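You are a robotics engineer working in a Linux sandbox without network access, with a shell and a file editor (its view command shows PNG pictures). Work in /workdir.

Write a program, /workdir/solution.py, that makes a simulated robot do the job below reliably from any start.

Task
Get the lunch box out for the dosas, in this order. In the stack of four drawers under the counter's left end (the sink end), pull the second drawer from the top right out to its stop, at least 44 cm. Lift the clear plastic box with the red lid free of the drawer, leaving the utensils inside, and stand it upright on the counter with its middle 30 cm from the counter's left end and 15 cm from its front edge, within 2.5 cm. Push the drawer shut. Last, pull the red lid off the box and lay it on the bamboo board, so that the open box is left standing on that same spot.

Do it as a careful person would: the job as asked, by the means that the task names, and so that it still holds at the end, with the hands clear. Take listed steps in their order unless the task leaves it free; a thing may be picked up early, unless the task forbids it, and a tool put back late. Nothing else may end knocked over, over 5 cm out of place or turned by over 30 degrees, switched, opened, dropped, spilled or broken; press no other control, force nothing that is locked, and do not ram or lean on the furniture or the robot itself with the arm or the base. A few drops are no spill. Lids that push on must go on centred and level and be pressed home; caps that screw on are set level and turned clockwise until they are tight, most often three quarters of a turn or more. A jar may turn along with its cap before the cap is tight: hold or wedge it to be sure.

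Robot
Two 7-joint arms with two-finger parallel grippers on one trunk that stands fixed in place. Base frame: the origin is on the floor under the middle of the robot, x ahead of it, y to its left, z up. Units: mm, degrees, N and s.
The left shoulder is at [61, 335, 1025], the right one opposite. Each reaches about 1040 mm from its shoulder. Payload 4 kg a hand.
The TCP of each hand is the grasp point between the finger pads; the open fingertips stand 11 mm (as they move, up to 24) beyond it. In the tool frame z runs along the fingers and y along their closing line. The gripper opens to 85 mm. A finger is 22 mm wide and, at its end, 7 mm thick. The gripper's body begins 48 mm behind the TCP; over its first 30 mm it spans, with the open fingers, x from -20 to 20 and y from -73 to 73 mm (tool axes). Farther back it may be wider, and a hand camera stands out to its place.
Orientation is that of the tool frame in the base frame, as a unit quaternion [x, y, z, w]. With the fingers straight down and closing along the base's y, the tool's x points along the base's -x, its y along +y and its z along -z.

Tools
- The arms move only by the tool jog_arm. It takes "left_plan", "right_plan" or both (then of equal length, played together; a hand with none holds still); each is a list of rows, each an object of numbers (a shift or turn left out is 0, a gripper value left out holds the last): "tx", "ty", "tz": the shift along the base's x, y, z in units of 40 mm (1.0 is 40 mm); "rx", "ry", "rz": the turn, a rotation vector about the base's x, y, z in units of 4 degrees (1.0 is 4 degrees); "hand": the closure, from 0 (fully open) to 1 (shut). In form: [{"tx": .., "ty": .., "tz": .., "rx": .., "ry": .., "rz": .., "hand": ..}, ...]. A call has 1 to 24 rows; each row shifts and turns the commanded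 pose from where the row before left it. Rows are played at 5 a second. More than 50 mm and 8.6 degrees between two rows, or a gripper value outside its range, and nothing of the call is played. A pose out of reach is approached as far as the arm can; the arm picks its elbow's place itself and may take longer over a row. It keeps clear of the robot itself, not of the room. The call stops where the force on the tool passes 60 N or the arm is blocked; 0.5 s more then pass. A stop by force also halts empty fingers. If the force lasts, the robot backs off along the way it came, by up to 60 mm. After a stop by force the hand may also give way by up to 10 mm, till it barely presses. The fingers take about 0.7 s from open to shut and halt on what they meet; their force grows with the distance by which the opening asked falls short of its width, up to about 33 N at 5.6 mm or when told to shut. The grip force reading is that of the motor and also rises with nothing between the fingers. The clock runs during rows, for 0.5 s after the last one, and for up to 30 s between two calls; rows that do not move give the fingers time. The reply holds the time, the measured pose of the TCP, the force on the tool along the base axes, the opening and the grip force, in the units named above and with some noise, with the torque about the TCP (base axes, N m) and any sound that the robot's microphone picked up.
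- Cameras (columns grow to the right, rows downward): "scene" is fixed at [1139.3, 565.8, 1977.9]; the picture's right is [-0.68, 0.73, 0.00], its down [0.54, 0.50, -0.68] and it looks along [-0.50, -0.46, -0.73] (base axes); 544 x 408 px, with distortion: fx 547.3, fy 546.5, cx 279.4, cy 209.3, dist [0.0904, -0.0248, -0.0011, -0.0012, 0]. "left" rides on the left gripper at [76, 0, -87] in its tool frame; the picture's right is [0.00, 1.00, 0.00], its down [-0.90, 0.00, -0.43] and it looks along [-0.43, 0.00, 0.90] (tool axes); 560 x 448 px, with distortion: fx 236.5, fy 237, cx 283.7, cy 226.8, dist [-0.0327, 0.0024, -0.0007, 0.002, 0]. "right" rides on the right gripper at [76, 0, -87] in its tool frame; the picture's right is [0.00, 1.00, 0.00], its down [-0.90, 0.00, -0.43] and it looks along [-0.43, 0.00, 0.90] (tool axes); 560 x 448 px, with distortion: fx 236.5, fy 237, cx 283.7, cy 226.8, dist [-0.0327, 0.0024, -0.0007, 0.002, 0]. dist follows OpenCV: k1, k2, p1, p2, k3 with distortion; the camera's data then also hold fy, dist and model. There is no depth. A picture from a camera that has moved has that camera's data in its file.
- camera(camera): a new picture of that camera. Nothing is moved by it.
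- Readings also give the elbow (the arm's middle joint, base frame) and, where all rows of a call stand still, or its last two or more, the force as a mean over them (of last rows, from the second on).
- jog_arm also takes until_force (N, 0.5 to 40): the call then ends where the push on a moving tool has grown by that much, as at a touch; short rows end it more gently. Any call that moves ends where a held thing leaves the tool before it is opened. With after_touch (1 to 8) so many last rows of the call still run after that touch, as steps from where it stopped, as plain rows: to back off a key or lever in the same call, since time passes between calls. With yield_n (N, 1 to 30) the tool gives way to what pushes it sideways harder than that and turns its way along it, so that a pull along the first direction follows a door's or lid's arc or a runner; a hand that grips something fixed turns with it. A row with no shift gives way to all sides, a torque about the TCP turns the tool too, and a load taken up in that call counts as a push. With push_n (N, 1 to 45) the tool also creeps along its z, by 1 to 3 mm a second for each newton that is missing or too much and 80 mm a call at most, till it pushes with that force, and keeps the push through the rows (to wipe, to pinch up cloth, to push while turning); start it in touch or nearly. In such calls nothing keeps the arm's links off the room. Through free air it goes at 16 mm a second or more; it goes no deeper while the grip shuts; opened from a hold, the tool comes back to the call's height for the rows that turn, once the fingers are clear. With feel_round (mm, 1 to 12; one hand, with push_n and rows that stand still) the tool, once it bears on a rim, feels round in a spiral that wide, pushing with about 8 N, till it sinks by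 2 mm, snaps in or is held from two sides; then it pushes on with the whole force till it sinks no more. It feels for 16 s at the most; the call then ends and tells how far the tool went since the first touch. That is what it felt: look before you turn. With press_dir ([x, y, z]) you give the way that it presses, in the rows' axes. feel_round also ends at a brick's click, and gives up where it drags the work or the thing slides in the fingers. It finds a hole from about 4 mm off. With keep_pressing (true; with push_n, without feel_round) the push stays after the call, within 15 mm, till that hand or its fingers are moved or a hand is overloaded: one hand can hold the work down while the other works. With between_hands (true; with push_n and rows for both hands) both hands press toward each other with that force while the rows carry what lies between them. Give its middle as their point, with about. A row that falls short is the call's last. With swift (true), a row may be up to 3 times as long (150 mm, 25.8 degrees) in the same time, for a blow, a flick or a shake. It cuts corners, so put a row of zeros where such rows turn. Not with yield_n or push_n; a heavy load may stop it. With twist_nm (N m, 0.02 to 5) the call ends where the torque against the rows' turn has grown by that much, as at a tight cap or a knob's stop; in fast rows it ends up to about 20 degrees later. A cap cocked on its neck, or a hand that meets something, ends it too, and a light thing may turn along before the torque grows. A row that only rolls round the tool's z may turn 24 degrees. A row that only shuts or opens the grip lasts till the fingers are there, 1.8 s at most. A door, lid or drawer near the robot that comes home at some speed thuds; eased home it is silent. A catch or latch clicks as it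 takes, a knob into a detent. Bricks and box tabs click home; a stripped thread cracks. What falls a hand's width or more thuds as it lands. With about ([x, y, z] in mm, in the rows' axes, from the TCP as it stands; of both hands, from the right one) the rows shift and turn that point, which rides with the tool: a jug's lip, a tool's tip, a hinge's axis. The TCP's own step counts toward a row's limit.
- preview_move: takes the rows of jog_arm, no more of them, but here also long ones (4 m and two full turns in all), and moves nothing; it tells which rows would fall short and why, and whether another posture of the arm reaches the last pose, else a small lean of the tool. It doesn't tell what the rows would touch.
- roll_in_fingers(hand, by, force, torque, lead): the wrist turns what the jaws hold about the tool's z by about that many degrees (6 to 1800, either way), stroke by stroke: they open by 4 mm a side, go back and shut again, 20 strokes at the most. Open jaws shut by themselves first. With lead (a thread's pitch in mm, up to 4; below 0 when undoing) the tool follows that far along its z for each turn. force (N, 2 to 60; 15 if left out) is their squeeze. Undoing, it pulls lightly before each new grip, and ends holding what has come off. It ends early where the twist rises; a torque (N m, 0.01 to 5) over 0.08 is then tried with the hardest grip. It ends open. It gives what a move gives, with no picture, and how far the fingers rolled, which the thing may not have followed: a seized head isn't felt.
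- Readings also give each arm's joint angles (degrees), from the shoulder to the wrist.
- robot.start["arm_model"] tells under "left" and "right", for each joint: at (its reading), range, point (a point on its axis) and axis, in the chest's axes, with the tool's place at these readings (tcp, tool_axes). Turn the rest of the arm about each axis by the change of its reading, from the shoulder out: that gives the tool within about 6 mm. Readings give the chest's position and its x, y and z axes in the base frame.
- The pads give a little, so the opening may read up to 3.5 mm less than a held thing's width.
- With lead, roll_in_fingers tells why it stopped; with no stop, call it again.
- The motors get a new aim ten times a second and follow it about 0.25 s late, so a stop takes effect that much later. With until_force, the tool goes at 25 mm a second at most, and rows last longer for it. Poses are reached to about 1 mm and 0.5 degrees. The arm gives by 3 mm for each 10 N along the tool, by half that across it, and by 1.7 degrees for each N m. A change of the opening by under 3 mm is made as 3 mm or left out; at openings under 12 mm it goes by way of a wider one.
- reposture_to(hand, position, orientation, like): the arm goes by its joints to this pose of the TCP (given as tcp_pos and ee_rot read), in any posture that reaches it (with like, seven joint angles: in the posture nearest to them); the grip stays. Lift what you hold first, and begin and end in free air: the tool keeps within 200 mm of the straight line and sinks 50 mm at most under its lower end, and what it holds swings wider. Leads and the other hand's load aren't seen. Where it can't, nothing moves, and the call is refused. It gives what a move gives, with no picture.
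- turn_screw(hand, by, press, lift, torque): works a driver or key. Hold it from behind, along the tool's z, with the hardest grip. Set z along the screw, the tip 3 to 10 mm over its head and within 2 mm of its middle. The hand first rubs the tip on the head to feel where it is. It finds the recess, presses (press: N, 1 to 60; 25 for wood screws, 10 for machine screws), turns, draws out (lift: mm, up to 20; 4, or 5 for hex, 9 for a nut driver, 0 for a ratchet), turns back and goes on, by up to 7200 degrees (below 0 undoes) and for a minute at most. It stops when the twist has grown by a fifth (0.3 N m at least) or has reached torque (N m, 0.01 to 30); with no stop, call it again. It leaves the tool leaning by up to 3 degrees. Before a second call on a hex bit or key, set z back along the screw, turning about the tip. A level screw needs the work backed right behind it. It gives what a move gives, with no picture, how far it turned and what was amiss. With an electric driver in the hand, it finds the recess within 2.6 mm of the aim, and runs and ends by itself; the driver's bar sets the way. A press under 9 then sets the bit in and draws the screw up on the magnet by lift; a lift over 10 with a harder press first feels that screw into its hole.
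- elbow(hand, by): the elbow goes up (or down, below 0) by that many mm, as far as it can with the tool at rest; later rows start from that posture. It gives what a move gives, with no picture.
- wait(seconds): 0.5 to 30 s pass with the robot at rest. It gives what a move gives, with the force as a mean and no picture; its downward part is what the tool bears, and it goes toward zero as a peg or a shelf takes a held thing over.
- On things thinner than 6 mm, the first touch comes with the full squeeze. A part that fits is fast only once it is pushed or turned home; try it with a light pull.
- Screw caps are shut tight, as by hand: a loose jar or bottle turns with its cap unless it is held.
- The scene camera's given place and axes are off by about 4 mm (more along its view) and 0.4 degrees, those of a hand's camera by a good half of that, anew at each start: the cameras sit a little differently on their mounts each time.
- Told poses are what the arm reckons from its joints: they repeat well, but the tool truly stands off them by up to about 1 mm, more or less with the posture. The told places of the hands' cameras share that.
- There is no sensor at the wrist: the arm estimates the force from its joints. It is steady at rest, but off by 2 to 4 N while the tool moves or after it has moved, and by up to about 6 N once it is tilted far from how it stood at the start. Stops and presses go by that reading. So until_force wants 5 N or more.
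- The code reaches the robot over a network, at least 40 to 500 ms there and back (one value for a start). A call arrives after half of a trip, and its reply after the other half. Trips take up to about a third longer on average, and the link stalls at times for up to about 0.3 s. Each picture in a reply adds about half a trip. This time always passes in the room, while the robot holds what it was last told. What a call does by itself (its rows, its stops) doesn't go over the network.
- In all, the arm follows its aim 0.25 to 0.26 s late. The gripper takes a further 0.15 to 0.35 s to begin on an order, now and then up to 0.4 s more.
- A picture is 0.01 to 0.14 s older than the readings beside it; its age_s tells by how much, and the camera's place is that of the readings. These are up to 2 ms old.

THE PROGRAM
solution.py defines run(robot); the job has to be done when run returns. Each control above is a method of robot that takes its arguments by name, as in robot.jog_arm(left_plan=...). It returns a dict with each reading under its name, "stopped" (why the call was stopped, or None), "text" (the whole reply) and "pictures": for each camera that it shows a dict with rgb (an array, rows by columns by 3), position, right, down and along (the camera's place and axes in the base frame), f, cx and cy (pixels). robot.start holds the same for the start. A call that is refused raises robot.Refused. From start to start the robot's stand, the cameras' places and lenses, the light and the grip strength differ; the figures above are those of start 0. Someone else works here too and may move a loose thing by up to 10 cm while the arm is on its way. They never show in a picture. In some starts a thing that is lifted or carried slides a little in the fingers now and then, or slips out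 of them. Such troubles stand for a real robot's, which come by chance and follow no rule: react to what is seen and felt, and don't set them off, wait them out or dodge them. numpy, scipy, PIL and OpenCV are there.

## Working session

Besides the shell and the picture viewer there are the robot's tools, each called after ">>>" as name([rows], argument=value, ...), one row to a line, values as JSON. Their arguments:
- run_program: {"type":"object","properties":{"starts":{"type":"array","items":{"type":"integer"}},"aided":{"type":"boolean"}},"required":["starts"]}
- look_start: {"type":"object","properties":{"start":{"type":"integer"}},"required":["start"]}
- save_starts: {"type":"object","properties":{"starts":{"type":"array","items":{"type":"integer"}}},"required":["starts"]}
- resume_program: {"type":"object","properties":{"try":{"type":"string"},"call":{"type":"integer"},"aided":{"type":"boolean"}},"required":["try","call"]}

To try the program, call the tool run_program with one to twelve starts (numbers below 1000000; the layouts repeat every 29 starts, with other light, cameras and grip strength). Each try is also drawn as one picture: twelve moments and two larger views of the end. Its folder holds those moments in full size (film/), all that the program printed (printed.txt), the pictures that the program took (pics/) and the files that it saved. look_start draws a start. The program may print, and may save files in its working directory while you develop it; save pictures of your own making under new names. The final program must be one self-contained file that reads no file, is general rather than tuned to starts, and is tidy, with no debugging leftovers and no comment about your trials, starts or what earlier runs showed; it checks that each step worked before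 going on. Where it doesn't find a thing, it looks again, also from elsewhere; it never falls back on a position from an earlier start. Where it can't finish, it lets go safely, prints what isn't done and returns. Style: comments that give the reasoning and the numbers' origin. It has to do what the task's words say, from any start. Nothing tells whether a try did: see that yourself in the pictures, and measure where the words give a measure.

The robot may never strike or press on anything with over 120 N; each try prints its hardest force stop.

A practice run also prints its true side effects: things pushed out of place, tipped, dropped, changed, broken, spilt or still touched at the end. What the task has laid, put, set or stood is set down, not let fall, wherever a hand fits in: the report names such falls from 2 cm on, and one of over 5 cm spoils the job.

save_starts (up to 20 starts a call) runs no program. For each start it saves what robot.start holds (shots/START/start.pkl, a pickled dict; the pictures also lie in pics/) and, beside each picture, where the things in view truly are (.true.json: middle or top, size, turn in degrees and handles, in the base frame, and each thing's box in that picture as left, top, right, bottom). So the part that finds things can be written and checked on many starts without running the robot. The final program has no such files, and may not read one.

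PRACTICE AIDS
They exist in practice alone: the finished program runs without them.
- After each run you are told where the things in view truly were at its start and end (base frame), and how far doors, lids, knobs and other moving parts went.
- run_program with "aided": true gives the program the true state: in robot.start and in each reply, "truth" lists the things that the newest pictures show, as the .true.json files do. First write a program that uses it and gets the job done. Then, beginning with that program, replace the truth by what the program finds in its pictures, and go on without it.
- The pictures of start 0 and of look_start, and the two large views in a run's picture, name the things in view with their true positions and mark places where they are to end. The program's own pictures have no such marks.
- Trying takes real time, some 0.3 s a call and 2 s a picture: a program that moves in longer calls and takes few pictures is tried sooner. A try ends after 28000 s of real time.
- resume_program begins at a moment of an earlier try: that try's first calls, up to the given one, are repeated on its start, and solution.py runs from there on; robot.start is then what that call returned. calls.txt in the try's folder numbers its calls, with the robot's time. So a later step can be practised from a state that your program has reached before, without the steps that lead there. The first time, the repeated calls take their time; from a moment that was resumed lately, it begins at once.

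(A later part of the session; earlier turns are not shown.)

>>> run_program(starts=[0,1,3,4,5,9,17,19,20,22,26,27], aided=true)

```text
start 0: the program ran to its end; ended at 19 s after 10 calls; force stops 0; side effects: unit1 drawer3 is still touched; tiffin box was dragged, not carried; picture: runs/005_start0/film.png
truly, at the start (base frame, mm): second left drawer unit drawer middle [829.0, -261.0, 636.0], slid to 0.0 (shut 0.0, open 475.0); counter front strip top [178.0, -631.0, 900.0], turned -142.0 degrees
truly, at the end (base frame, mm): second left drawer unit drawer middle [535.0, 112.0, 636.0], slid to 475.0 (shut 0.0, open 475.0); food box middle [531.0, 214.0, 647.0], turned -142.0 degrees; counter front strip top [178.0, -631.0, 900.0], turned -142.0 degrees; lid middle [531.0, 214.0, 676.0], turned -142.0 degrees; flour scoop middle [602.0, 107.0, 637.0], turned -148.0 degrees; silicone spatula middle [440.0, 5.0, 623.0], turned -52.0 degrees
truly, parts that move: second left drawer unit drawer slides from 0 (shut) to 475 (open) mm: 0 at the start, 0 to 475 on the way, 475 at the end; top left drawer unit drawer slides from 0 (shut) to 475 (open) mm: 0 at the start, 0 to 0 on the way, 0 at the end; third left drawer unit drawer slides from 0 (shut) to 475 (open) mm: 0 at the start, 0 to 0 on the way, 0 at the end; left pan cupboard door turns from 0 (shut) to 108 (open) degrees: 0 at the start, 0 to 0 on the way, 0 at the end; kitchen scale tare button slides from 0 (shut) to 2 (open) mm: -0 at the start, -0 to -0 on the way, -0 at the end
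, -0.2] T [0.03, -0.08, 0.38] w 85.1 0.0 q [-37.2, 82.8, -57.7, 127.7, 4.2, -35.0, 169.8] el [386.8, 589.0, 1082.9] STOP None []
     ["left joints allow a turn about the tool's z of: [130.0, -360.0]"]
near t 5.5 left [623.9, 1.0, 702.5] F [0.1, -0.1, 1.0] T [0.03, 0.05, 0.24] w 42.4 0.1 q [-15.4, 85.3, -47.2, 105.3, 16.7, -33.7, 147.1] el [461.9, 447.8, 1064.0] STOP None []
     ["left joints allow a turn about the tool's z of: [180.0, -360.0]"]
at t 7.2 left [674.2, -64.3, 656.0] F [-1.2, 1.3, 0.9] T [0.05, -0.08, 0.23] w 42.4 0.0 q [-6.2, 91.9, -48.0, 87.7, 17.0, -27.3, 145.1] el [477.0, 383.0, 1016.0] STOP None []
     ["left joints allow a turn about the tool's z of: [190.0, -360.0]"]
grip t 8.7 left [673.7, -64.8, 655.8] F [-1.0, -2.1, 0.2] T [0.09, -0.2, 0.81] w 11.5 32.5 q [-6.1, 91.8, -48.5, 87.8, 14.6, -27.2, 147.5] el [477.8, 382.1, 1016.1] STOP None []
     ["left joints allow a turn about the tool's z of: [190.0, -360.0]"]
pull t 13.7 left [401.1, 280.3, 655.7] F [-0.1, -2.2, 0.6] T [0.13, -0.09, 0.63] w 11.5 32.6 q [-67.7, 89.9, -25.9, 129.0, 73.1, -27.6, 139.7] el [213.9, 721.9, 1028.9] STOP None []
     ["left joints allow a turn about the tool's z of: [40.0, -360.0]"]
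pull t 16.2 left [379.3, 308.5, 655.8] F [-0.2, -1.6, 0.7] T [-0.1, 0.16, 0.14] w 11.5 33.0 q [-74.9, 89.0, -25.3, 128.1, 87.5, -23.5, 129.5] el [163.9, 738.0, 1035.0] STOP stopped in row 6 (left hand): the force on the tool changed by as much as was asked; the commanded pose now lies on the row's line, as far along as the tool got []
     ["left joints allow a turn about the tool's z of: [40.0, -360.0]", "stopped in row 6 (left hand): the force on the tool changed by as much as was asked; the commanded pose now lies on the row's line, as far along as the tool got"]
look t 19.1 right [421.5, 45.0, 1021.1] F [2.7, 0.1, -0.6] T [-0.05, 0.26, 0.05] w 85.1 0.0 q [38.5, 31.1, -13.2, 70.0, 7.0, 79.7, 167.2] el [232.0, -200.0, 1385.8] STOP None []
     ["right joints allow a turn about the tool's z of: [360.0, -10.0]"]
TRUTH second left drawer unit drawer [270. 232. 636.] None 475.0 141.8
TRUTH food box [210. 315. 647.] [162.0, 90.0, 61.0] None -0.19999999999998863
TRUTH counter front strip [1010. -131.  900.] [1920.0, 230.0] None -0.19999999999998863
TRUTH lid [210. 315. 676.] [170.0, 98.0, 17.0] None -0.19999999999998863
TRUTH flour scoop [221. 187. 637.] [219.0, 75.0, 41.0] None -6.199999999999989
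TRUTH silicone spatula [411. 207. 623.] [266.0, 54.0, 13.0] None 89.80000000000001

start 1: the program ran to its end; ended at 22 s after 10 calls; force stops 0; side effects: unit1 drawer3 is still touched; tiffin box was dragged, not carried; picture: runs/005_start1/film.png
truly, at the start (base frame, mm): second left drawer unit drawer middle [813.0, -142.0, 636.0], slid to 0.0 (shut 0.0, open 475.0)
truly, at the end (base frame, mm): second left drawer unit drawer middle [501.0, 182.0, 636.0], slid to 448.7 (shut 0.0, open 475.0); food box middle [487.0, 283.0, 647.0], turned -136.0 degrees; lid middle [487.0, 283.0, 676.0], turned -136.0 degrees; flour scoop middle [569.0, 184.0, 637.0], turned -142.0 degrees; silicone spatula middle [418.0, 66.0, 623.0], turned -46.0 degrees
truly, parts that move: second left drawer unit drawer slides from 0 (shut) to 475 (open) mm: 0 at the start, 0 to 448.7 on the way, 448.7 at the end; top left drawer unit drawer slides from 0 (shut) to 475 (open) mm: 0 at the start, 0 to 0 on the way, 0 at the end; third left drawer unit drawer slides from 0 (shut) to 475 (open) mm: 0 at the start, 0 to 0 on the way, 0 at the end; left pan cupboard door turns from 0 (shut) to 108 (open) degrees: 0 at the start, 0 to 0 on the way, 0 at the end; kitchen scale tare button slides from 0 (shut) to 2 (open) mm: -0 at the start, -0 to -0 on the way, -0 at the end
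front t 4.2 left [492.5, 190.2, 778.1] F [-0.1, -0.3, -0.8] T [-0.1, -0.06, 0.16] w 85.0 0.1 q [-52.4, 84.7, -54.3, 139.1, 9.5, -39.6, 173.2] el [308.8, 666.0, 1069.1] STOP None []
     ["left joints allow a turn about the tool's z of: [100.0, -360.0]"]
near t 6.9 left [580.8, 97.8, 702.7] F [-1.2, -1.1, -2.4] T [-0.26, -0.14, 0.49] w 42.5 0.1 q [-27.8, 86.3, -45.0, 119.4, 18.8, -43.2, 151.6] el [428.1, 531.9, 1056.9] STOP None []
     ["left joints allow a turn about the tool's z of: [180.0, -360.0]"]
at t 9.4 left [639.1, 38.4, 655.8] F [-0.4, 0.5, -2.2] T [-0.37, -0.22, 0.1] w 42.5 0.1 q [-18.7, 92.4, -46.5, 103.2, 18.1, -38.2, 149.9] el [456.0, 471.9, 1011.8] STOP None []
     ["left joints allow a turn about the tool's z of: [180.0, -360.0]"]
grip t 11.5 left [639.0, 38.5, 655.5] F [0.0, 1.4, -2.2] T [-0.48, 0.05, -0.26] w 11.7 44.7 q [-18.6, 92.2, -46.4, 103.3, 17.8, -38.2, 149.8] el [456.1, 471.0, 1013.0] STOP None []
     ["left joints allow a turn about the tool's z of: [180.0, -360.0]"]
pull t 16.9 left [333.9, 354.6, 655.9] F [4.1, -0.1, -1.7] T [-0.04, -0.11, -0.04] w 11.7 44.4 q [-78.6, 86.5, -9.2, 132.0, 88.7, -40.2, 136.2] el [138.0, 743.0, 1052.0] STOP None []
     ["left joints allow a turn about the tool's z of: [30.0, -310.0]"]
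pull t 18.2 left [327.5, 361.1, 655.5] F [5.0, -3.1, -2.0] T [0.25, -0.28, 0.46] w 11.7 44.5 q [-79.7, 86.0, -8.2, 131.7, 91.0, -40.4, 135.0] el [129.1, 744.2, 1055.0] STOP None []
     ["left hand out of reach, approached as far as the arm can: row 2 (row 2: the arm would meet the robot's body; short by 7.0 mm and 0.0 degrees)", "left joints allow a turn about the tool's z of: [40.0, -310.0]"]
look t 20.8 right [376.9, 122.4, 1019.4] F [-0.2, 0.2, 1.1] T [0.04, -0.15, 0.05] w 85.0 0.1 q [48.3, 35.8, -13.4, 62.1, 7.9, 83.0, 163.9] el [227.0, -151.0, 1366.9] STOP None []
     ["right joints allow a turn about the tool's z of: [360.0, -20.0]"]
TRUTH second left drawer unit drawer [269. 207. 636.] None 448.7 136.0
TRUTH lid [209. 289. 676.] [170.0, 98.0, 17.0] None 0.0
TRUTH flour scoop [219. 161. 637.] [219.0, 75.0, 41.0] None -6.0
TRUTH silicone spatula [410. 181. 623.] [266.0, 54.0, 13.0] None 90.0

start 3: the program ran to its end; ended at 19 s after 10 calls; force stops 0; side effects: unit1 drawer3 is still touched; tiffin box was dragged, not carried; picture: runs/005_start3/film.png
truly, at the start (base frame, mm): second left drawer unit drawer middle [873.0, -96.0, 636.0], slid to 0.0 (shut 0.0, open 475.0); counter front strip top [298.0, -576.0, 900.0], turned -131.0 degrees
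truly, at the end (base frame, mm): second left drawer unit drawer middle [517.0, 218.0, 636.0], slid to 474.6 (shut 0.0, open 475.0); food box middle [495.0, 318.0, 647.0], turned -131.0 degrees; counter front strip top [298.0, -576.0, 900.0], turned -131.0 degrees; lid middle [495.0, 318.0, 676.0], turned -131.0 degrees; flour scoop middle [584.0, 225.0, 637.0], turned -137.0 degrees; silicone spatula middle [443.0, 96.0, 623.0], turned -41.0 degrees
truly, parts that move: second left drawer unit drawer slides from 0 (shut) to 475 (open) mm: 0 at the start, 0 to 474.6 on the way, 474.6 at the end; top left drawer unit drawer slides from 0 (shut) to 475 (open) mm: 0 at the start, 0 to 0 on the way, 0 at the end; third left drawer unit drawer slides from 0 (shut) to 475 (open) mm: 0 at the start, 0 to 0 on the way, 0 at the end; left pan cupboard door turns from 0 (shut) to 108 (open) degrees: 0 at the start, 0 to 0 on the way, 0 at the end; kitchen scale tare button slides from 0 (shut) to 2 (open) mm: -0 at the start, -0 to -0 on the way, -0 at the end
front t 2.9 left [527.0, 208.8, 777.8] F [1.5, -1.4, 1.4] T [0.39, 0.34, -0.02] w 85.3 0.1 q [-46.7, 76.4, -46.0, 135.9, 21.4, -42.8, 152.5] el [334.8, 632.1, 1127.9] STOP None []
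     ["left joints allow a turn about the tool's z of: [110.0, -360.0]"]
near t 5.1 left [623.5, 124.1, 703.7] F [2.7, -1.0, 1.1] T [0.29, 0.32, -0.17] w 42.4 0.0 q [-29.4, 85.9, -46.1, 114.9, 17.2, -41.1, 150.5] el [422.1, 541.9, 1060.1] STOP None []
     ["left joints allow a turn about the tool's z of: [180.0, -360.0]"]
at t 6.8 left [686.6, 69.2, 655.1] F [1.2, -0.5, 0.5] T [0.2, 0.35, -0.13] w 42.4 0.1 q [-20.0, 91.6, -47.0, 97.9, 16.0, -34.5, 148.2] el [453.0, 481.0, 1018.0] STOP None []
     ["left joints allow a turn about the tool's z of: [180.0, -360.0]"]
grip t 9.7 left [685.6, 69.6, 655.2] F [0.8, 1.8, -0.7] T [0.11, 0.38, -0.54] w 11.6 38.3 q [-20.0, 91.4, -46.8, 98.0, 15.9, -34.5, 148.2] el [452.9, 481.0, 1018.9] STOP None []
     ["left joints allow a turn about the tool's z of: [180.0, -360.0]"]
pull t 14.6 left [357.6, 358.7, 655.4] F [7.7, -0.8, 0.0] T [0.24, 0.62, -0.49] w 11.6 37.8 q [-80.2, 87.5, -15.3, 132.1, 80.9, -35.8, 138.7] el [125.9, 745.0, 1045.1] STOP None []
     ["left joints allow a turn about the tool's z of: [40.0, -360.0]"]
pull t 16.8 left [329.9, 383.4, 655.6] F [10.1, -0.5, 0.5] T [0.22, 0.66, -0.35] w 11.6 37.7 q [-84.9, 85.1, -11.7, 130.6, 93.1, -35.8, 130.5] el [91.8, 748.0, 1062.0] STOP None []
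     ["left hand out of reach, approached as far as the arm can: row 5 (row 5: the arm would meet the robot's body; short by 5.0 mm and 0.0 degrees)", "left joints allow a turn about the tool's z of: [120.0, -300.0]"]
look t 19.1 right [417.9, 131.3, 1019.0] F [-0.7, 0.1, 2.0] T [0.07, -0.04, 0.02] w 85.3 0.1 q [32.5, 48.4, -53.9, 52.6, 37.5, 93.0, 156.1] el [326.8, -168.9, 1307.8] STOP None []
     ["right joints allow a turn about the tool's z of: [360.0, -20.0]"]
TRUTH second left drawer unit drawer [270. 233. 636.] None 474.6 131.4
TRUTH food box [209. 315. 647.] [162.0, 90.0, 61.0] None 0.4000000000000057
TRUTH counter front strip [1010. -128.  900.] [1920.0, 230.0] None 0.4000000000000057
TRUTH lid [209. 315. 676.] [170.0, 98.0, 17.0] None 0.4000000000000057
TRUTH flour scoop [220. 187. 637.] [219.0, 75.0, 41.0] None -5.599999999999994
TRUTH silicone spatula [410. 207. 623.] [266.0, 54.0, 13.0] None 90.4

start 4: the program ran to its end; ended at 23 s after 10 calls; force stops 0; side effects: unit1 drawer3 is still touched; tiffin box was dragged, not carried; picture: runs/005_start4/film.png
truly, at the start (base frame, mm): second left drawer unit drawer middle [838.0, -12.0, 636.0], slid to 0.0 (shut 0.0, open 475.0); counter front strip top [293.0, -526.0, 900.0], turned -128.0 degrees; water jug middle [876.0, -170.0, 972.0], turned 72.0 degrees
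truly, at the end (base frame, mm): second left drawer unit drawer middle [529.0, 229.0, 636.0], slid to 391.6 (shut 0.0, open 475.0); food box middle [501.0, 327.0, 647.0], turned -128.0 degrees; counter front strip top [293.0, -526.0, 900.0], turned -128.0 degrees; lid middle [501.0, 327.0, 676.0], turned -128.0 degrees; flour scoop middle [596.0, 240.0, 637.0], turned -134.0 degrees; silicone spatula middle [463.0, 103.0, 623.0], turned -38.0 degrees
truly, parts that move: second left drawer unit drawer slides from 0 (shut) to 475 (open) mm: 0 at the start, 0 to 391.6 on the way, 391.6 at the end; top left drawer unit drawer slides from 0 (shut) to 475 (open) mm: 0 at the start, 0 to 0 on the way, 0 at the end; third left drawer unit drawer slides from 0 (shut) to 475 (open) mm: 0 at the start, 0 to 0 on the way, 0 at the end; left pan cupboard door turns from 0 (shut) to 108 (open) degrees: 0 at the start, 0 to 0 on the way, 0 at the end; kitchen scale tare button slides from 0 (shut) to 2 (open) mm: -0 at the start, -0 to -0 on the way, -0 at the end
front t 7.7 left [473.2, 271.0, 778.1] F [-1.9, 1.3, 0.0] T [-0.03, -0.27, 0.19] w 85.1 0.2 q [-78.3, 114.7, -79.3, 143.0, 143.3, 50.4, 55.9] el [128.0, 709.0, 854.0] STOP None []
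     ["left joints allow a turn about the tool's z of: [160.0, -240.0]"]
near t 9.9 left [575.3, 192.2, 702.5] F [-1.4, 1.2, 1.4] T [-0.01, -0.06, 0.07] w 42.2 0.1 q [-58.2, 121.1, -76.3, 124.3, 159.4, 46.8, 47.4] el [243.0, 644.2, 812.9] STOP None []
     ["left joints allow a turn about the tool's z of: [150.0, -230.0]"]
at t 12.2 left [640.8, 141.7, 655.9] F [-0.2, 2.3, 0.7] T [-0.18, -0.04, -0.01] w 42.2 0.2 q [-45.9, 123.0, -78.1, 109.0, 163.8, 41.0, 43.5] el [300.1, 593.1, 801.1] STOP None []
     ["left joints allow a turn about the tool's z of: [150.0, -220.0]"]
grip t 14.1 left [640.0, 142.2, 655.2] F [-2.4, 4.1, 1.0] T [0.14, -0.16, 0.32] w 11.5 31.2 q [-46.0, 123.0, -78.0, 109.1, 163.7, 41.1, 43.5] el [300.2, 593.9, 800.9] STOP None []
     ["left joints allow a turn about the tool's z of: [150.0, -220.0]"]
pull t 18.9 left [331.7, 383.5, 655.6] F [4.5, 3.0, 0.6] T [-0.34, -0.03, -0.34] w 11.5 30.9 q [-112.0, 99.3, -35.8, 131.6, 171.8, 0.4, 56.7] el [-101.9, 712.9, 960.0] STOP None []
     ["left hand out of reach, approached as far as the arm can: row 20 (row 20: the arm would meet the robot's body; short by 8.0 mm and 0.0 degrees)", "left joints allow a turn about the tool's z of: [120.0, -310.0]"]
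pull t 19.9 left [331.6, 383.5, 655.7] F [3.8, 2.6, 0.5] T [-0.12, -0.18, -0.1] w 11.5 30.6 q [-112.0, 99.3, -35.8, 131.7, 171.9, 0.7, 56.7] el [-101.9, 712.9, 960.0] STOP None []
     ["left hand out of reach, approached as far as the arm can: row 1 (row 1: the arm would meet the robot's body; short by 10.0 mm and 0.0 degrees)", "left joints allow a turn about the tool's z of: [120.0, -310.0]"]
look t 22.2 right [368.4, 189.2, 1019.6] F [0.2, -0.6, 0.0] T [0.08, 0.14, 0.07] w 85.1 0.1 q [46.5, 47.7, -36.8, 45.5, 26.2, 93.0, 160.2] el [277.0, -111.0, 1311.1] STOP None []
     ["right joints allow a turn about the tool's z of: [360.0, -20.0]"]
TRUTH second left drawer unit drawer [270. 149. 636.] None 391.6 127.9
TRUTH counter front strip [1010. -128.  900.] [1920.0, 230.0] None -0.09999999999999432
TRUTH lid [209. 231. 676.] [170.0, 98.0, 17.0] None -0.09999999999999432
TRUTH flour scoop [220. 103. 637.] [219.0, 75.0, 41.0] None -6.099999999999994
TRUTH silicone spatula [410. 124. 623.] [266.0, 54.0, 13.0] None 89.9

start 5: the program ran to its end; ended at 22 s after 10 calls; force stops 0; side effects: unit1 drawer3 is still touched; tiffin box was dragged, not carried; picture: runs/005_start5/film.png
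truly, at the start (base frame, mm): second left drawer unit drawer middle [835.0, -97.0, 636.0], slid to 0.0 (shut 0.0, open 475.0); counter front strip top [259.0, -576.0, 900.0], turned -132.0 degrees
truly, at the end (base frame, mm): second left drawer unit drawer middle [526.0, 177.0, 636.0], slid to 412.9 (shut 0.0, open 475.0); food box middle [504.0, 277.0, 647.0], turned -132.0 degrees; counter front strip top [259.0, -576.0, 900.0], turned -132.0 degrees; lid middle [504.0, 277.0, 676.0], turned -132.0 degrees; flour scoop middle [593.0, 184.0, 637.0], turned -138.0 degrees; silicone spatula middle [452.0, 55.0, 623.0], turned -42.0 degrees
truly, parts that move: second left drawer unit drawer slides from 0 (shut) to 475 (open) mm: 0 at the start, 0 to 412.9 on the way, 412.9 at the end; top left drawer unit drawer slides from 0 (shut) to 475 (open) mm: 0 at the start, 0 to 0 on the way, 0 at the end; third left drawer unit drawer slides from 0 (shut) to 475 (open) mm: 0 at the start, 0 to 0 on the way, 0 at the end; left pan cupboard door turns from 0 (shut) to 108 (open) degrees: 0 at the start, 0 to 0 on the way, 0 at the end; kitchen scale tare button slides from 0 (shut) to 2 (open) mm: -0 at the start, -0 to -0 on the way, -0 at the end
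front t 7.5 left [488.5, 210.4, 778.2] F [-0.9, -2.4, 2.0] T [0.42, 0.16, 0.23] w 85.2 0.1 q [-28.5, 65.8, -17.7, 142.9, 41.4, -64.5, 125.9] el [394.0, 517.9, 1199.1] STOP None []
     ["left joints allow a turn about the tool's z of: [100.0, -360.0]"]
near t 9.7 left [586.3, 123.0, 703.4] F [-0.5, -1.4, 0.9] T [0.21, 0.06, 0.21] w 42.4 0.1 q [-13.8, 75.0, -23.1, 121.6, 29.7, -57.7, 121.2] el [453.1, 432.0, 1136.0] STOP None []
     ["left joints allow a turn about the tool's z of: [180.0, -360.0]"]
at t 11.6 left [646.8, 68.5, 654.8] F [-0.9, -1.8, 1.4] T [0.21, 0.12, 0.27] w 42.4 0.1 q [-6.7, 81.3, -24.9, 105.3, 26.7, -50.2, 118.2] el [472.0, 384.1, 1091.0] STOP None []
     ["left joints allow a turn about the tool's z of: [180.0, -360.0]"]
grip t 13.6 left [647.9, 69.8, 655.5] F [1.1, -1.9, 3.1] T [0.02, 0.37, -0.25] w 11.6 36.3 q [-6.8, 81.1, -24.8, 105.2, 26.7, -49.9, 118.1] el [472.1, 384.9, 1092.1] STOP None []
     ["left joints allow a turn about the tool's z of: [180.0, -360.0]"]
pull t 18.6 left [338.9, 343.4, 655.8] F [3.1, -2.6, 1.4] T [0.17, 0.29, 0.07] w 11.6 36.9 q [-50.1, 91.8, 17.5, 135.8, 80.9, -82.7, 139.0] el [325.9, 656.0, 1010.1] STOP None []
     ["left hand out of reach, approached as far as the arm can: row 22 (row 22: the arm would meet the robot's body; short by 8.0 mm and 0.0 degrees)", "left joints allow a turn about the tool's z of: [30.0, -320.0]"]
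pull t 19.5 left [338.9, 343.4, 655.8] F [4.3, -3.6, 1.4] T [0.19, 0.23, 0.14] w 11.6 36.9 q [-50.1, 91.8, 17.5, 135.8, 80.9, -82.7, 139.0] el [325.9, 656.0, 1010.1] STOP None []
     ["left hand out of reach, approached as far as the arm can: row 1 (row 1: the arm would meet the robot's body; short by 8.0 mm and 0.0 degrees)", "left joints allow a turn about the tool's z of: [30.0, -320.0]"]
look t 21.7 right [379.6, 133.1, 1019.4] F [-0.9, -1.4, -0.5] T [0.29, -0.06, 0.01] w 85.2 0.0 q [36.2, 42.7, -44.1, 58.7, 28.1, 88.0, 155.9] el [291.8, -168.9, 1337.1] STOP None []
     ["right joints allow a turn about the tool's z of: [360.0, -30.0]"]
TRUTH second left drawer unit drawer [270. 170. 636.] None 412.9 131.5
TRUTH food box [210. 253. 647.] [162.0, 90.0, 61.0] None -0.5
TRUTH counter front strip [1010. -129.  900.] [1920.0, 230.0] None -0.5
TRUTH lid [210. 253. 676.] [170.0, 98.0, 17.0] None -0.5
TRUTH flour scoop [220. 125. 637.] [219.0, 75.0, 41.0] None -6.5
TRUTH silicone spatula [410. 145. 623.] [266.0, 54.0, 13.0] None 89.5

start 9: the program ran to its end; ended at 20 s after 10 calls; force stops 0; side effects: unit1 drawer3 is still touched; tiffin box was dragged, not carried; picture: runs/005_start9/film.png
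truly, at the start (base frame, mm): second left drawer unit drawer middle [848.0, -259.0, 636.0], slid to 0.0 (shut 0.0, open 475.0); counter front strip top [206.0, -643.0, 900.0], turned -140.0 degrees
truly, at the end (base frame, mm): second left drawer unit drawer middle [546.0, 107.0, 636.0], slid to 475.0 (shut 0.0, open 475.0); food box middle [539.0, 209.0, 647.0], turned -140.0 degrees; counter front strip top [206.0, -643.0, 900.0], turned -140.0 degrees; lid middle [539.0, 209.0, 676.0], turned -140.0 degrees; flour scoop middle [613.0, 104.0, 637.0], turned -146.0 degrees; silicone spatula middle [454.0, -1.0, 623.0], turned -50.0 degrees
truly, parts that move: second left drawer unit drawer slides from 0 (shut) to 475 (open) mm: 0 at the start, 0 to 475 on the way, 475 at the end; top left drawer unit drawer slides from 0 (shut) to 475 (open) mm: 0 at the start, 0 to 0 on the way, 0 at the end; third left drawer unit drawer slides from 0 (shut) to 475 (open) mm: 0 at the start, 0 to 0 on the way, 0 at the end; left pan cupboard door turns from 0 (shut) to 108 (open) degrees: 0 at the start, 0 to 0 on the way, 0 at the end; kitchen scale tare button slides from 0 (shut) to 2 (open) mm: -0 at the start, -0 to -0 on the way, -0 at the end
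front t 3.4 left [553.9, 97.1, 778.9] F [-0.1, 0.2, -0.2] T [-0.09, -0.06, 0.19] w 85.3 0.0 q [-36.4, 84.1, -59.4, 126.6, 1.1, -36.4, 172.6] el [391.1, 585.0, 1074.0] STOP None []
     ["left joints allow a turn about the tool's z of: [140.0, -360.0]"]
near t 5.5 left [636.6, -3.4, 702.3] F [-1.9, 2.2, 0.4] T [0.0, -0.04, 0.06] w 42.5 0.2 q [-14.9, 86.0, -48.8, 103.3, 12.8, -32.8, 150.0] el [463.0, 445.0, 1059.0] STOP None []
     ["left joints allow a turn about the tool's z of: [190.0, -360.0]"]
at t 7.3 left [689.8, -67.0, 654.8] F [-0.6, 0.0, 1.3] T [0.1, 0.05, 0.25] w 42.5 0.0 q [-5.8, 93.1, -50.3, 85.2, 11.5, -26.7, 150.8] el [478.0, 380.2, 1007.1] STOP None []
     ["left joints allow a turn about the tool's z of: [190.0, -360.0]"]
grip t 8.7 left [689.0, -67.5, 655.3] F [-0.7, -2.0, 1.3] T [-0.02, -0.09, 0.24] w 11.6 41.7 q [-6.1, 93.5, -50.6, 85.4, 12.2, -26.9, 150.8] el [477.0, 382.0, 1004.0] STOP None []
     ["left joints allow a turn about the tool's z of: [190.0, -360.0]"]
pull t 13.7 left [409.2, 271.3, 655.2] F [1.6, -2.8, -0.3] T [0.24, 0.21, -0.58] w 11.6 41.7 q [-64.8, 91.3, -24.4, 130.9, 64.3, -34.2, 147.6] el [234.0, 713.0, 1018.1] STOP None []
     ["left joints allow a turn about the tool's z of: [40.0, -360.0]"]
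pull t 16.4 left [386.1, 299.1, 655.2] F [1.8, -4.7, -0.4] T [0.69, -0.22, 0.57] w 11.6 41.6 q [-72.4, 90.4, -23.2, 130.6, 74.1, -29.5, 142.7] el [181.9, 733.1, 1024.0] STOP stopped in row 6 (left hand): the force on the tool changed by as much as was asked; the commanded pose now lies on the row's line, as far along as the tool got []
     ["left joints allow a turn about the tool's z of: [40.0, -360.0]", "stopped in row 6 (left hand): the force on the tool changed by as much as was asked; the commanded pose now lies on the row's line, as far along as the tool got"]
look t 19.6 right [434.5, 37.4, 1020.6] F [-2.0, -1.6, 0.1] T [0.2, -0.21, 0.28] w 85.3 0.0 q [14.3, 46.1, -68.5, 68.0, 42.1, 90.9, 145.7] el [351.8, -266.0, 1321.0] STOP None []
     ["right joints allow a turn about the tool's z of: [360.0, -40.0]"]
TRUTH second left drawer unit drawer [270. 232. 636.] None 475.0 140.5
TRUTH food box [210. 316. 647.] [162.0, 90.0, 61.0] None 0.5
TRUTH counter front strip [1010. -130.  900.] [1920.0, 230.0] None 0.5
TRUTH lid [210. 316. 676.] [170.0, 98.0, 17.0] None 0.5
TRUTH flour scoop [220. 187. 637.] [219.0, 75.0, 41.0] None -5.5
TRUTH silicone spatula [410. 208. 623.] [266.0, 54.0, 13.0] None 90.5

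start 17: the program ran to its end; ended at 19 s after 10 calls; force stops 0; side effects: unit1 drawer3 is still touched; tiffin box was dragged, not carried; picture: runs/005_start17/film.png
truly, at the start (base frame, mm): second left drawer unit drawer middle [890.0, -29.0, 636.0], slid to 0.0 (shut 0.0, open 475.0); counter front strip top [345.0, -542.0, 900.0], turned -128.0 degrees
truly, at the end (base frame, mm): second left drawer unit drawer middle [528.0, 255.0, 636.0], slid to 460.6 (shut 0.0, open 475.0); food box middle [499.0, 353.0, 647.0], turned -128.0 degrees; counter front strip top [345.0, -542.0, 900.0], turned -128.0 degrees; lid middle [499.0, 353.0, 676.0], turned -128.0 degrees; flour scoop middle [594.0, 266.0, 637.0], turned -134.0 degrees; silicone spatula middle [461.0, 129.0, 623.0], turned -38.0 degrees
truly, parts that move: second left drawer unit drawer slides from 0 (shut) to 475 (open) mm: 0 at the start, 0 to 460.6 on the way, 460.6 at the end; top left drawer unit drawer slides from 0 (shut) to 475 (open) mm: 0 at the start, 0 to 0 on the way, 0 at the end; third left drawer unit drawer slides from 0 (shut) to 475 (open) mm: 0 at the start, 0 to 0 on the way, 0 at the end; left pan cupboard door turns from 0 (shut) to 108 (open) degrees: 0 at the start, 0 to 0 on the way, 0 at the end; kitchen scale tare button slides from 0 (shut) to 2 (open) mm: -0 at the start, -0 to -0 on the way, -0 at the end
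front t 3.1 left [527.5, 255.6, 778.3] F [-0.1, 1.9, 0.4] T [-0.04, -0.06, 0.12] w 85.1 0.0 q [-57.9, 80.7, -51.6, 135.7, 15.9, -36.8, 163.5] el [272.9, 685.0, 1098.0] STOP None []
     ["left joints allow a turn about the tool's z of: [100.0, -360.0]"]
near t 5.0 left [627.5, 174.5, 702.5] F [-2.1, 1.7, -0.1] T [-0.08, -0.35, 0.16] w 43.2 0.0 q [-35.3, 85.6, -45.5, 116.1, 18.7, -40.0, 150.4] el [397.8, 578.1, 1062.0] STOP None []
     ["left joints allow a turn about the tool's z of: [180.0, -360.0]"]
at t 7.1 left [693.9, 124.9, 654.6] F [-1.1, 2.4, 0.5] T [-0.09, -0.04, 0.23] w 43.2 0.1 q [-26.4, 92.1, -46.9, 99.5, 18.7, -34.5, 148.5] el [434.0, 522.9, 1013.9] STOP None []
     ["left joints allow a turn about the tool's z of: [180.0, -360.0]"]
grip t 9.0 left [693.6, 125.2, 655.4] F [-0.5, 1.3, 0.4] T [-0.04, 0.05, -0.23] w 11.5 33.1 q [-26.3, 91.9, -46.8, 99.7, 18.5, -34.5, 148.4] el [433.9, 523.1, 1016.0] STOP None []
     ["left joints allow a turn about the tool's z of: [180.0, -360.0]"]
pull t 14.4 left [347.0, 396.5, 655.4] F [6.0, 3.4, -0.1] T [-0.24, 0.41, -0.18] w 11.5 32.7 q [-89.3, 86.2, -18.8, 128.4, 95.9, -28.9, 124.1] el [59.8, 750.1, 1055.0] STOP None []
     ["left joints allow a turn about the tool's z of: [120.0, -300.0]"]
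pull t 16.1 left [330.6, 408.9, 655.7] F [8.2, 3.8, 0.2] T [0.1, 0.05, 0.04] w 11.5 32.7 q [-90.1, 84.4, -15.6, 127.2, 103.2, -31.8, 118.4] el [53.2, 749.2, 1068.3] STOP None []
     ["left hand out of reach, approached as far as the arm can: row 3 (row 3: the arm would meet the robot's body; short by 9.0 mm and 0.0 degrees)", "left joints allow a turn about the tool's z of: [120.0, -300.0]"]
look t 18.4 right [421.6, 172.1, 1019.4] F [-1.3, 2.4, 0.3] T [-0.5, -0.2, -0.05] w 85.1 0.0 q [43.3, 50.3, -36.3, 39.8, 27.2, 95.6, 166.3] el [299.1, -115.1, 1297.1] STOP None []
     ["right joints allow a turn about the tool's z of: [360.0, -10.0]"]
TRUTH second left drawer unit drawer [269. 218. 636.] None 460.6 128.0
TRUTH food box [210. 301. 647.] [162.0, 90.0, 61.0] None 0.0
TRUTH counter front strip [1010. -129.  900.] [1920.0, 230.0] None 0.0
TRUTH lid [210. 301. 676.] [170.0, 98.0, 17.0] None 0.0
TRUTH flour scoop [220. 173. 637.] [219.0, 75.0, 41.0] None -6.0
TRUTH silicone spatula [410. 193. 623.] [266.0, 54.0, 13.0] None 90.0

start 19: the program ran to its end; ended at 20 s after 10 calls; force stops 0; side effects: unit1 drawer3 is still touched; tiffin box was dragged, not carried; picture: runs/005_start19/film.png
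truly, at the start (base frame, mm): second left drawer unit drawer middle [892.0, -211.0, 636.0], slid to 0.0 (shut 0.0, open 475.0); counter front strip top [244.0, -586.0, 900.0], turned -141.0 degrees
truly, at the end (base frame, mm): second left drawer unit drawer middle [595.0, 159.0, 636.0], slid to 475.0 (shut 0.0, open 475.0); food box middle [590.0, 262.0, 647.0], turned -141.0 degrees; counter front strip top [244.0, -586.0, 900.0], turned -141.0 degrees; lid middle [590.0, 262.0, 676.0], turned -141.0 degrees; flour scoop middle [662.0, 155.0, 637.0], turned -147.0 degrees; silicone spatula middle [501.0, 52.0, 623.0], turned -51.0 degrees
truly, parts that move: second left drawer unit drawer slides from 0 (shut) to 475 (open) mm: 0 at the start, 0 to 475 on the way, 475 at the end; top left drawer unit drawer slides from 0 (shut) to 475 (open) mm: 0 at the start, 0 to 0 on the way, 0 at the end; third left drawer unit drawer slides from 0 (shut) to 475 (open) mm: 0 at the start, 0 to 0 on the way, 0 at the end; left pan cupboard door turns from 0 (shut) to 108 (open) degrees: 0 at the start, 0 to 0 on the way, 0 at the end; kitchen scale tare button slides from 0 (shut) to 2 (open) mm: -0 at the start, -0 to -0 on the way, -0 at the end
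2] F [0.8, -0.5, -1.2] T [-0.12, -0.25, 0.11] w 85.2 0.0 q [-43.4, 82.8, -60.1, 117.4, 1.4, -19.9, 174.6] el [357.0, 622.0, 1083.0] STOP None []
     ["left joints allow a turn about the tool's z of: [140.0, -360.0]"]
near t 5.5 left [684.3, 47.3, 703.0] F [1.4, -0.4, -2.0] T [-0.2, -0.21, 0.06] w 42.4 0.1 q [-22.0, 87.3, -51.0, 96.2, 20.9, -20.7, 147.5] el [446.1, 495.0, 1050.2] STOP None []
     ["left joints allow a turn about the tool's z of: [190.0, -360.0]"]
at t 7.7 left [735.1, -16.4, 654.9] F [0.6, -1.3, -2.6] T [-0.3, -0.3, 0.26] w 42.4 0.1 q [-12.1, 94.6, -52.5, 78.7, 21.9, -15.4, 146.5] el [469.0, 425.0, 995.9] STOP None []
     ["left joints allow a turn about the tool's z of: [190.0, -360.0]"]
grip t 9.3 left [735.1, -16.3, 655.5] F [1.5, -1.6, -1.9] T [-0.41, -0.19, 0.27] w 11.6 37.9 q [-12.1, 94.5, -52.5, 78.8, 21.9, -15.4, 146.4] el [469.0, 426.1, 997.0] STOP None []
     ["left joints allow a turn about the tool's z of: [190.0, -360.0]"]
pull t 14.5 left [459.5, 327.8, 655.8] F [8.4, 0.4, -0.2] T [-0.33, 0.28, 0.01] w 11.6 37.8 q [-83.4, 100.9, -51.0, 118.4, 65.3, 6.2, 148.2] el [99.8, 742.0, 950.0] STOP None []
     ["left joints allow a turn about the tool's z of: [40.0, -360.0]"]
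pull t 17.2 left [437.9, 354.3, 656.0] F [6.2, 1.5, -2.4] T [-0.3, 0.16, -0.29] w 11.6 37.8 q [-92.1, 104.4, -54.8, 117.8, 64.1, 16.2, 153.7] el [37.1, 738.1, 925.0] STOP stopped in row 5 (left hand): the force on the tool changed by as much as was asked; the commanded pose now lies on the row's line, as far along as the tool got []
     ["left joints allow a turn about the tool's z of: [30.0, -360.0]", "stopped in row 5 (left hand): the force on the tool changed by as much as was asked; the commanded pose now lies on the row's line, as far along as the tool got"]
look t 19.6 right [481.7, 91.1, 1019.8] F [-1.0, -0.8, 0.5] T [-0.04, -0.12, -0.01] w 85.2 0.1 q [41.3, 42.8, -9.0, 48.6, 6.0, 89.3, 170.8] el [278.0, -145.8, 1334.0] STOP None []
     ["right joints allow a turn about the tool's z of: [360.0, -10.0]"]
TRUTH second left drawer unit drawer [269. 232. 636.] None 475.0 141.1
TRUTH food box [208. 315. 647.] [162.0, 90.0, 61.0] None 0.09999999999999432
TRUTH counter front strip [1010. -128.  900.] [1920.0, 230.0] None 0.09999999999999432
TRUTH lid [208. 315. 676.] [170.0, 98.0, 17.0] None 0.09999999999999432
TRUTH flour scoop [219. 187. 637.] [219.0, 75.0, 41.0] None -5.900000000000006
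TRUTH silicone spatula [409. 208. 623.] [266.0, 54.0, 13.0] None 90.1

start 20: the program ran to its end; ended at 19 s after 10 calls; force stops 0; side effects: unit1 drawer3 is still touched; tiffin box was dragged, not carried; picture: runs/005_start20/film.png
truly, at the start (base frame, mm): second left drawer unit drawer middle [807.0, -286.0, 636.0], slid to 0.0 (shut 0.0, open 475.0); counter front strip top [155.0, -654.0, 900.0], turned -142.0 degrees; water jug middle [807.0, -448.0, 972.0], turned 58.0 degrees; bamboo board middle [572.0, -706.0, 909.0], turned -142.0 degrees
truly, at the end (base frame, mm): second left drawer unit drawer middle [514.0, 88.0, 636.0], slid to 475.0 (shut 0.0, open 475.0); food box middle [510.0, 190.0, 647.0], turned -142.0 degrees; counter front strip top [155.0, -654.0, 900.0], turned -142.0 degrees; lid middle [510.0, 190.0, 676.0], turned -142.0 degrees; flour scoop middle [581.0, 83.0, 637.0], turned -148.0 degrees; silicone spatula middle [419.0, -18.0, 623.0], turned -52.0 degrees
truly, parts that move: second left drawer unit drawer slides from 0 (shut) to 475 (open) mm: 0 at the start, 0 to 475 on the way, 475 at the end; top left drawer unit drawer slides from 0 (shut) to 475 (open) mm: 0 at the start, 0 to 0 on the way, 0 at the end; third left drawer unit drawer slides from 0 (shut) to 475 (open) mm: 0 at the start, 0 to 0 on the way, 0 at the end; left pan cupboard door turns from 0 (shut) to 108 (open) degrees: 0 at the start, 0 to 0 on the way, 0 at the end; kitchen scale tare button slides from 0 (shut) to 2 (open) mm: -0 at the start, -0 to -0 on the way, -0 at the end
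F [1.8, -0.2, 1.7] T [0.21, 0.4, -0.18] w 85.2 0.0 q [-32.6, 83.2, -56.9, 131.0, 4.4, -42.5, 167.9] el [407.1, 561.9, 1080.2] STOP None []
     ["left joints allow a turn about the tool's z of: [140.0, -360.0]"]
near t 5.2 left [601.9, -23.8, 701.9] F [0.2, 0.5, 2.2] T [0.19, 0.4, -0.25] w 43.2 0.1 q [-12.0, 85.7, -47.5, 107.6, 12.7, -38.4, 149.6] el [469.0, 424.0, 1060.9] STOP None []
     ["left joints allow a turn about the tool's z of: [180.0, -360.0]"]
at t 6.9 left [652.5, -89.2, 655.3] F [0.9, -0.1, 2.1] T [0.35, 0.51, -0.26] w 43.2 0.1 q [-3.4, 92.3, -48.6, 89.6, 12.3, -31.1, 148.8] el [479.2, 362.1, 1013.0] STOP None []
     ["left joints allow a turn about the tool's z of: [180.0, -360.0]"]
grip t 8.4 left [652.4, -88.3, 655.5] F [0.3, 0.0, 3.0] T [0.39, 0.41, 0.05] w 11.5 39.9 q [-3.5, 92.2, -48.6, 89.7, 12.3, -31.0, 148.7] el [478.9, 363.0, 1014.1] STOP None []
     ["left joints allow a turn about the tool's z of: [180.0, -360.0]"]
pull t 13.4 left [381.7, 257.0, 655.7] F [5.9, -1.8, 1.7] T [-0.16, 0.72, -0.46] w 11.5 39.9 q [-60.3, 90.8, -17.0, 133.2, 69.2, -41.9, 145.7] el [263.8, 697.9, 1021.0] STOP None []
     ["left joints allow a turn about the tool's z of: [40.0, -360.0]"]
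pull t 16.0 left [359.5, 285.5, 655.9] F [4.7, -1.9, 0.8] T [0.06, 0.54, -0.35] w 11.5 39.3 q [-66.4, 89.0, -14.1, 132.5, 79.3, -39.2, 140.2] el [223.0, 717.9, 1033.1] STOP stopped in row 6 (left hand): the force on the tool changed by as much as was asked; the commanded pose now lies on the row's line, as far along as the tool got []
     ["left joints allow a turn about the tool's z of: [40.0, -360.0]", "stopped in row 6 (left hand): the force on the tool changed by as much as was asked; the commanded pose now lies on the row's line, as far along as the tool got"]
look t 19.3 right [400.8, 21.9, 1020.0] F [-0.3, -0.1, 1.3] T [-0.27, -0.23, 0.01] w 85.2 0.1 q [69.0, 28.4, 38.0, 78.8, -17.4, 78.5, -172.8] el [139.0, -142.8, 1393.1] STOP None []
     ["right joints allow a turn about the tool's z of: [40.0, -360.0]"]
TRUTH second left drawer unit drawer [270. 232. 636.] None 475.0 141.9
TRUTH food box [210. 314. 647.] [162.0, 90.0, 61.0] None -0.09999999999999432
TRUTH counter front strip [1010. -131.  900.] [1920.0, 230.0] None -0.09999999999999432
TRUTH lid [210. 314. 676.] [170.0, 98.0, 17.0] None -0.09999999999999432
TRUTH flour scoop [220. 186. 637.] [219.0, 75.0, 41.0] None -6.099999999999994
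TRUTH silicone spatula [410. 207. 623.] [266.0, 54.0, 13.0] None 89.9

start 22: the program ran to its end; ended at 21 s after 10 calls; force stops 0; side effects: unit1 drawer3 is still touched; tiffin box was dragged, not carried; picture: runs/005_start22/film.png
truly, at the start (base frame, mm): second left drawer unit drawer middle [908.0, -177.0, 636.0], slid to 0.0 (shut 0.0, open 475.0); counter front strip top [286.0, -594.0, 900.0], turned -138.0 degrees
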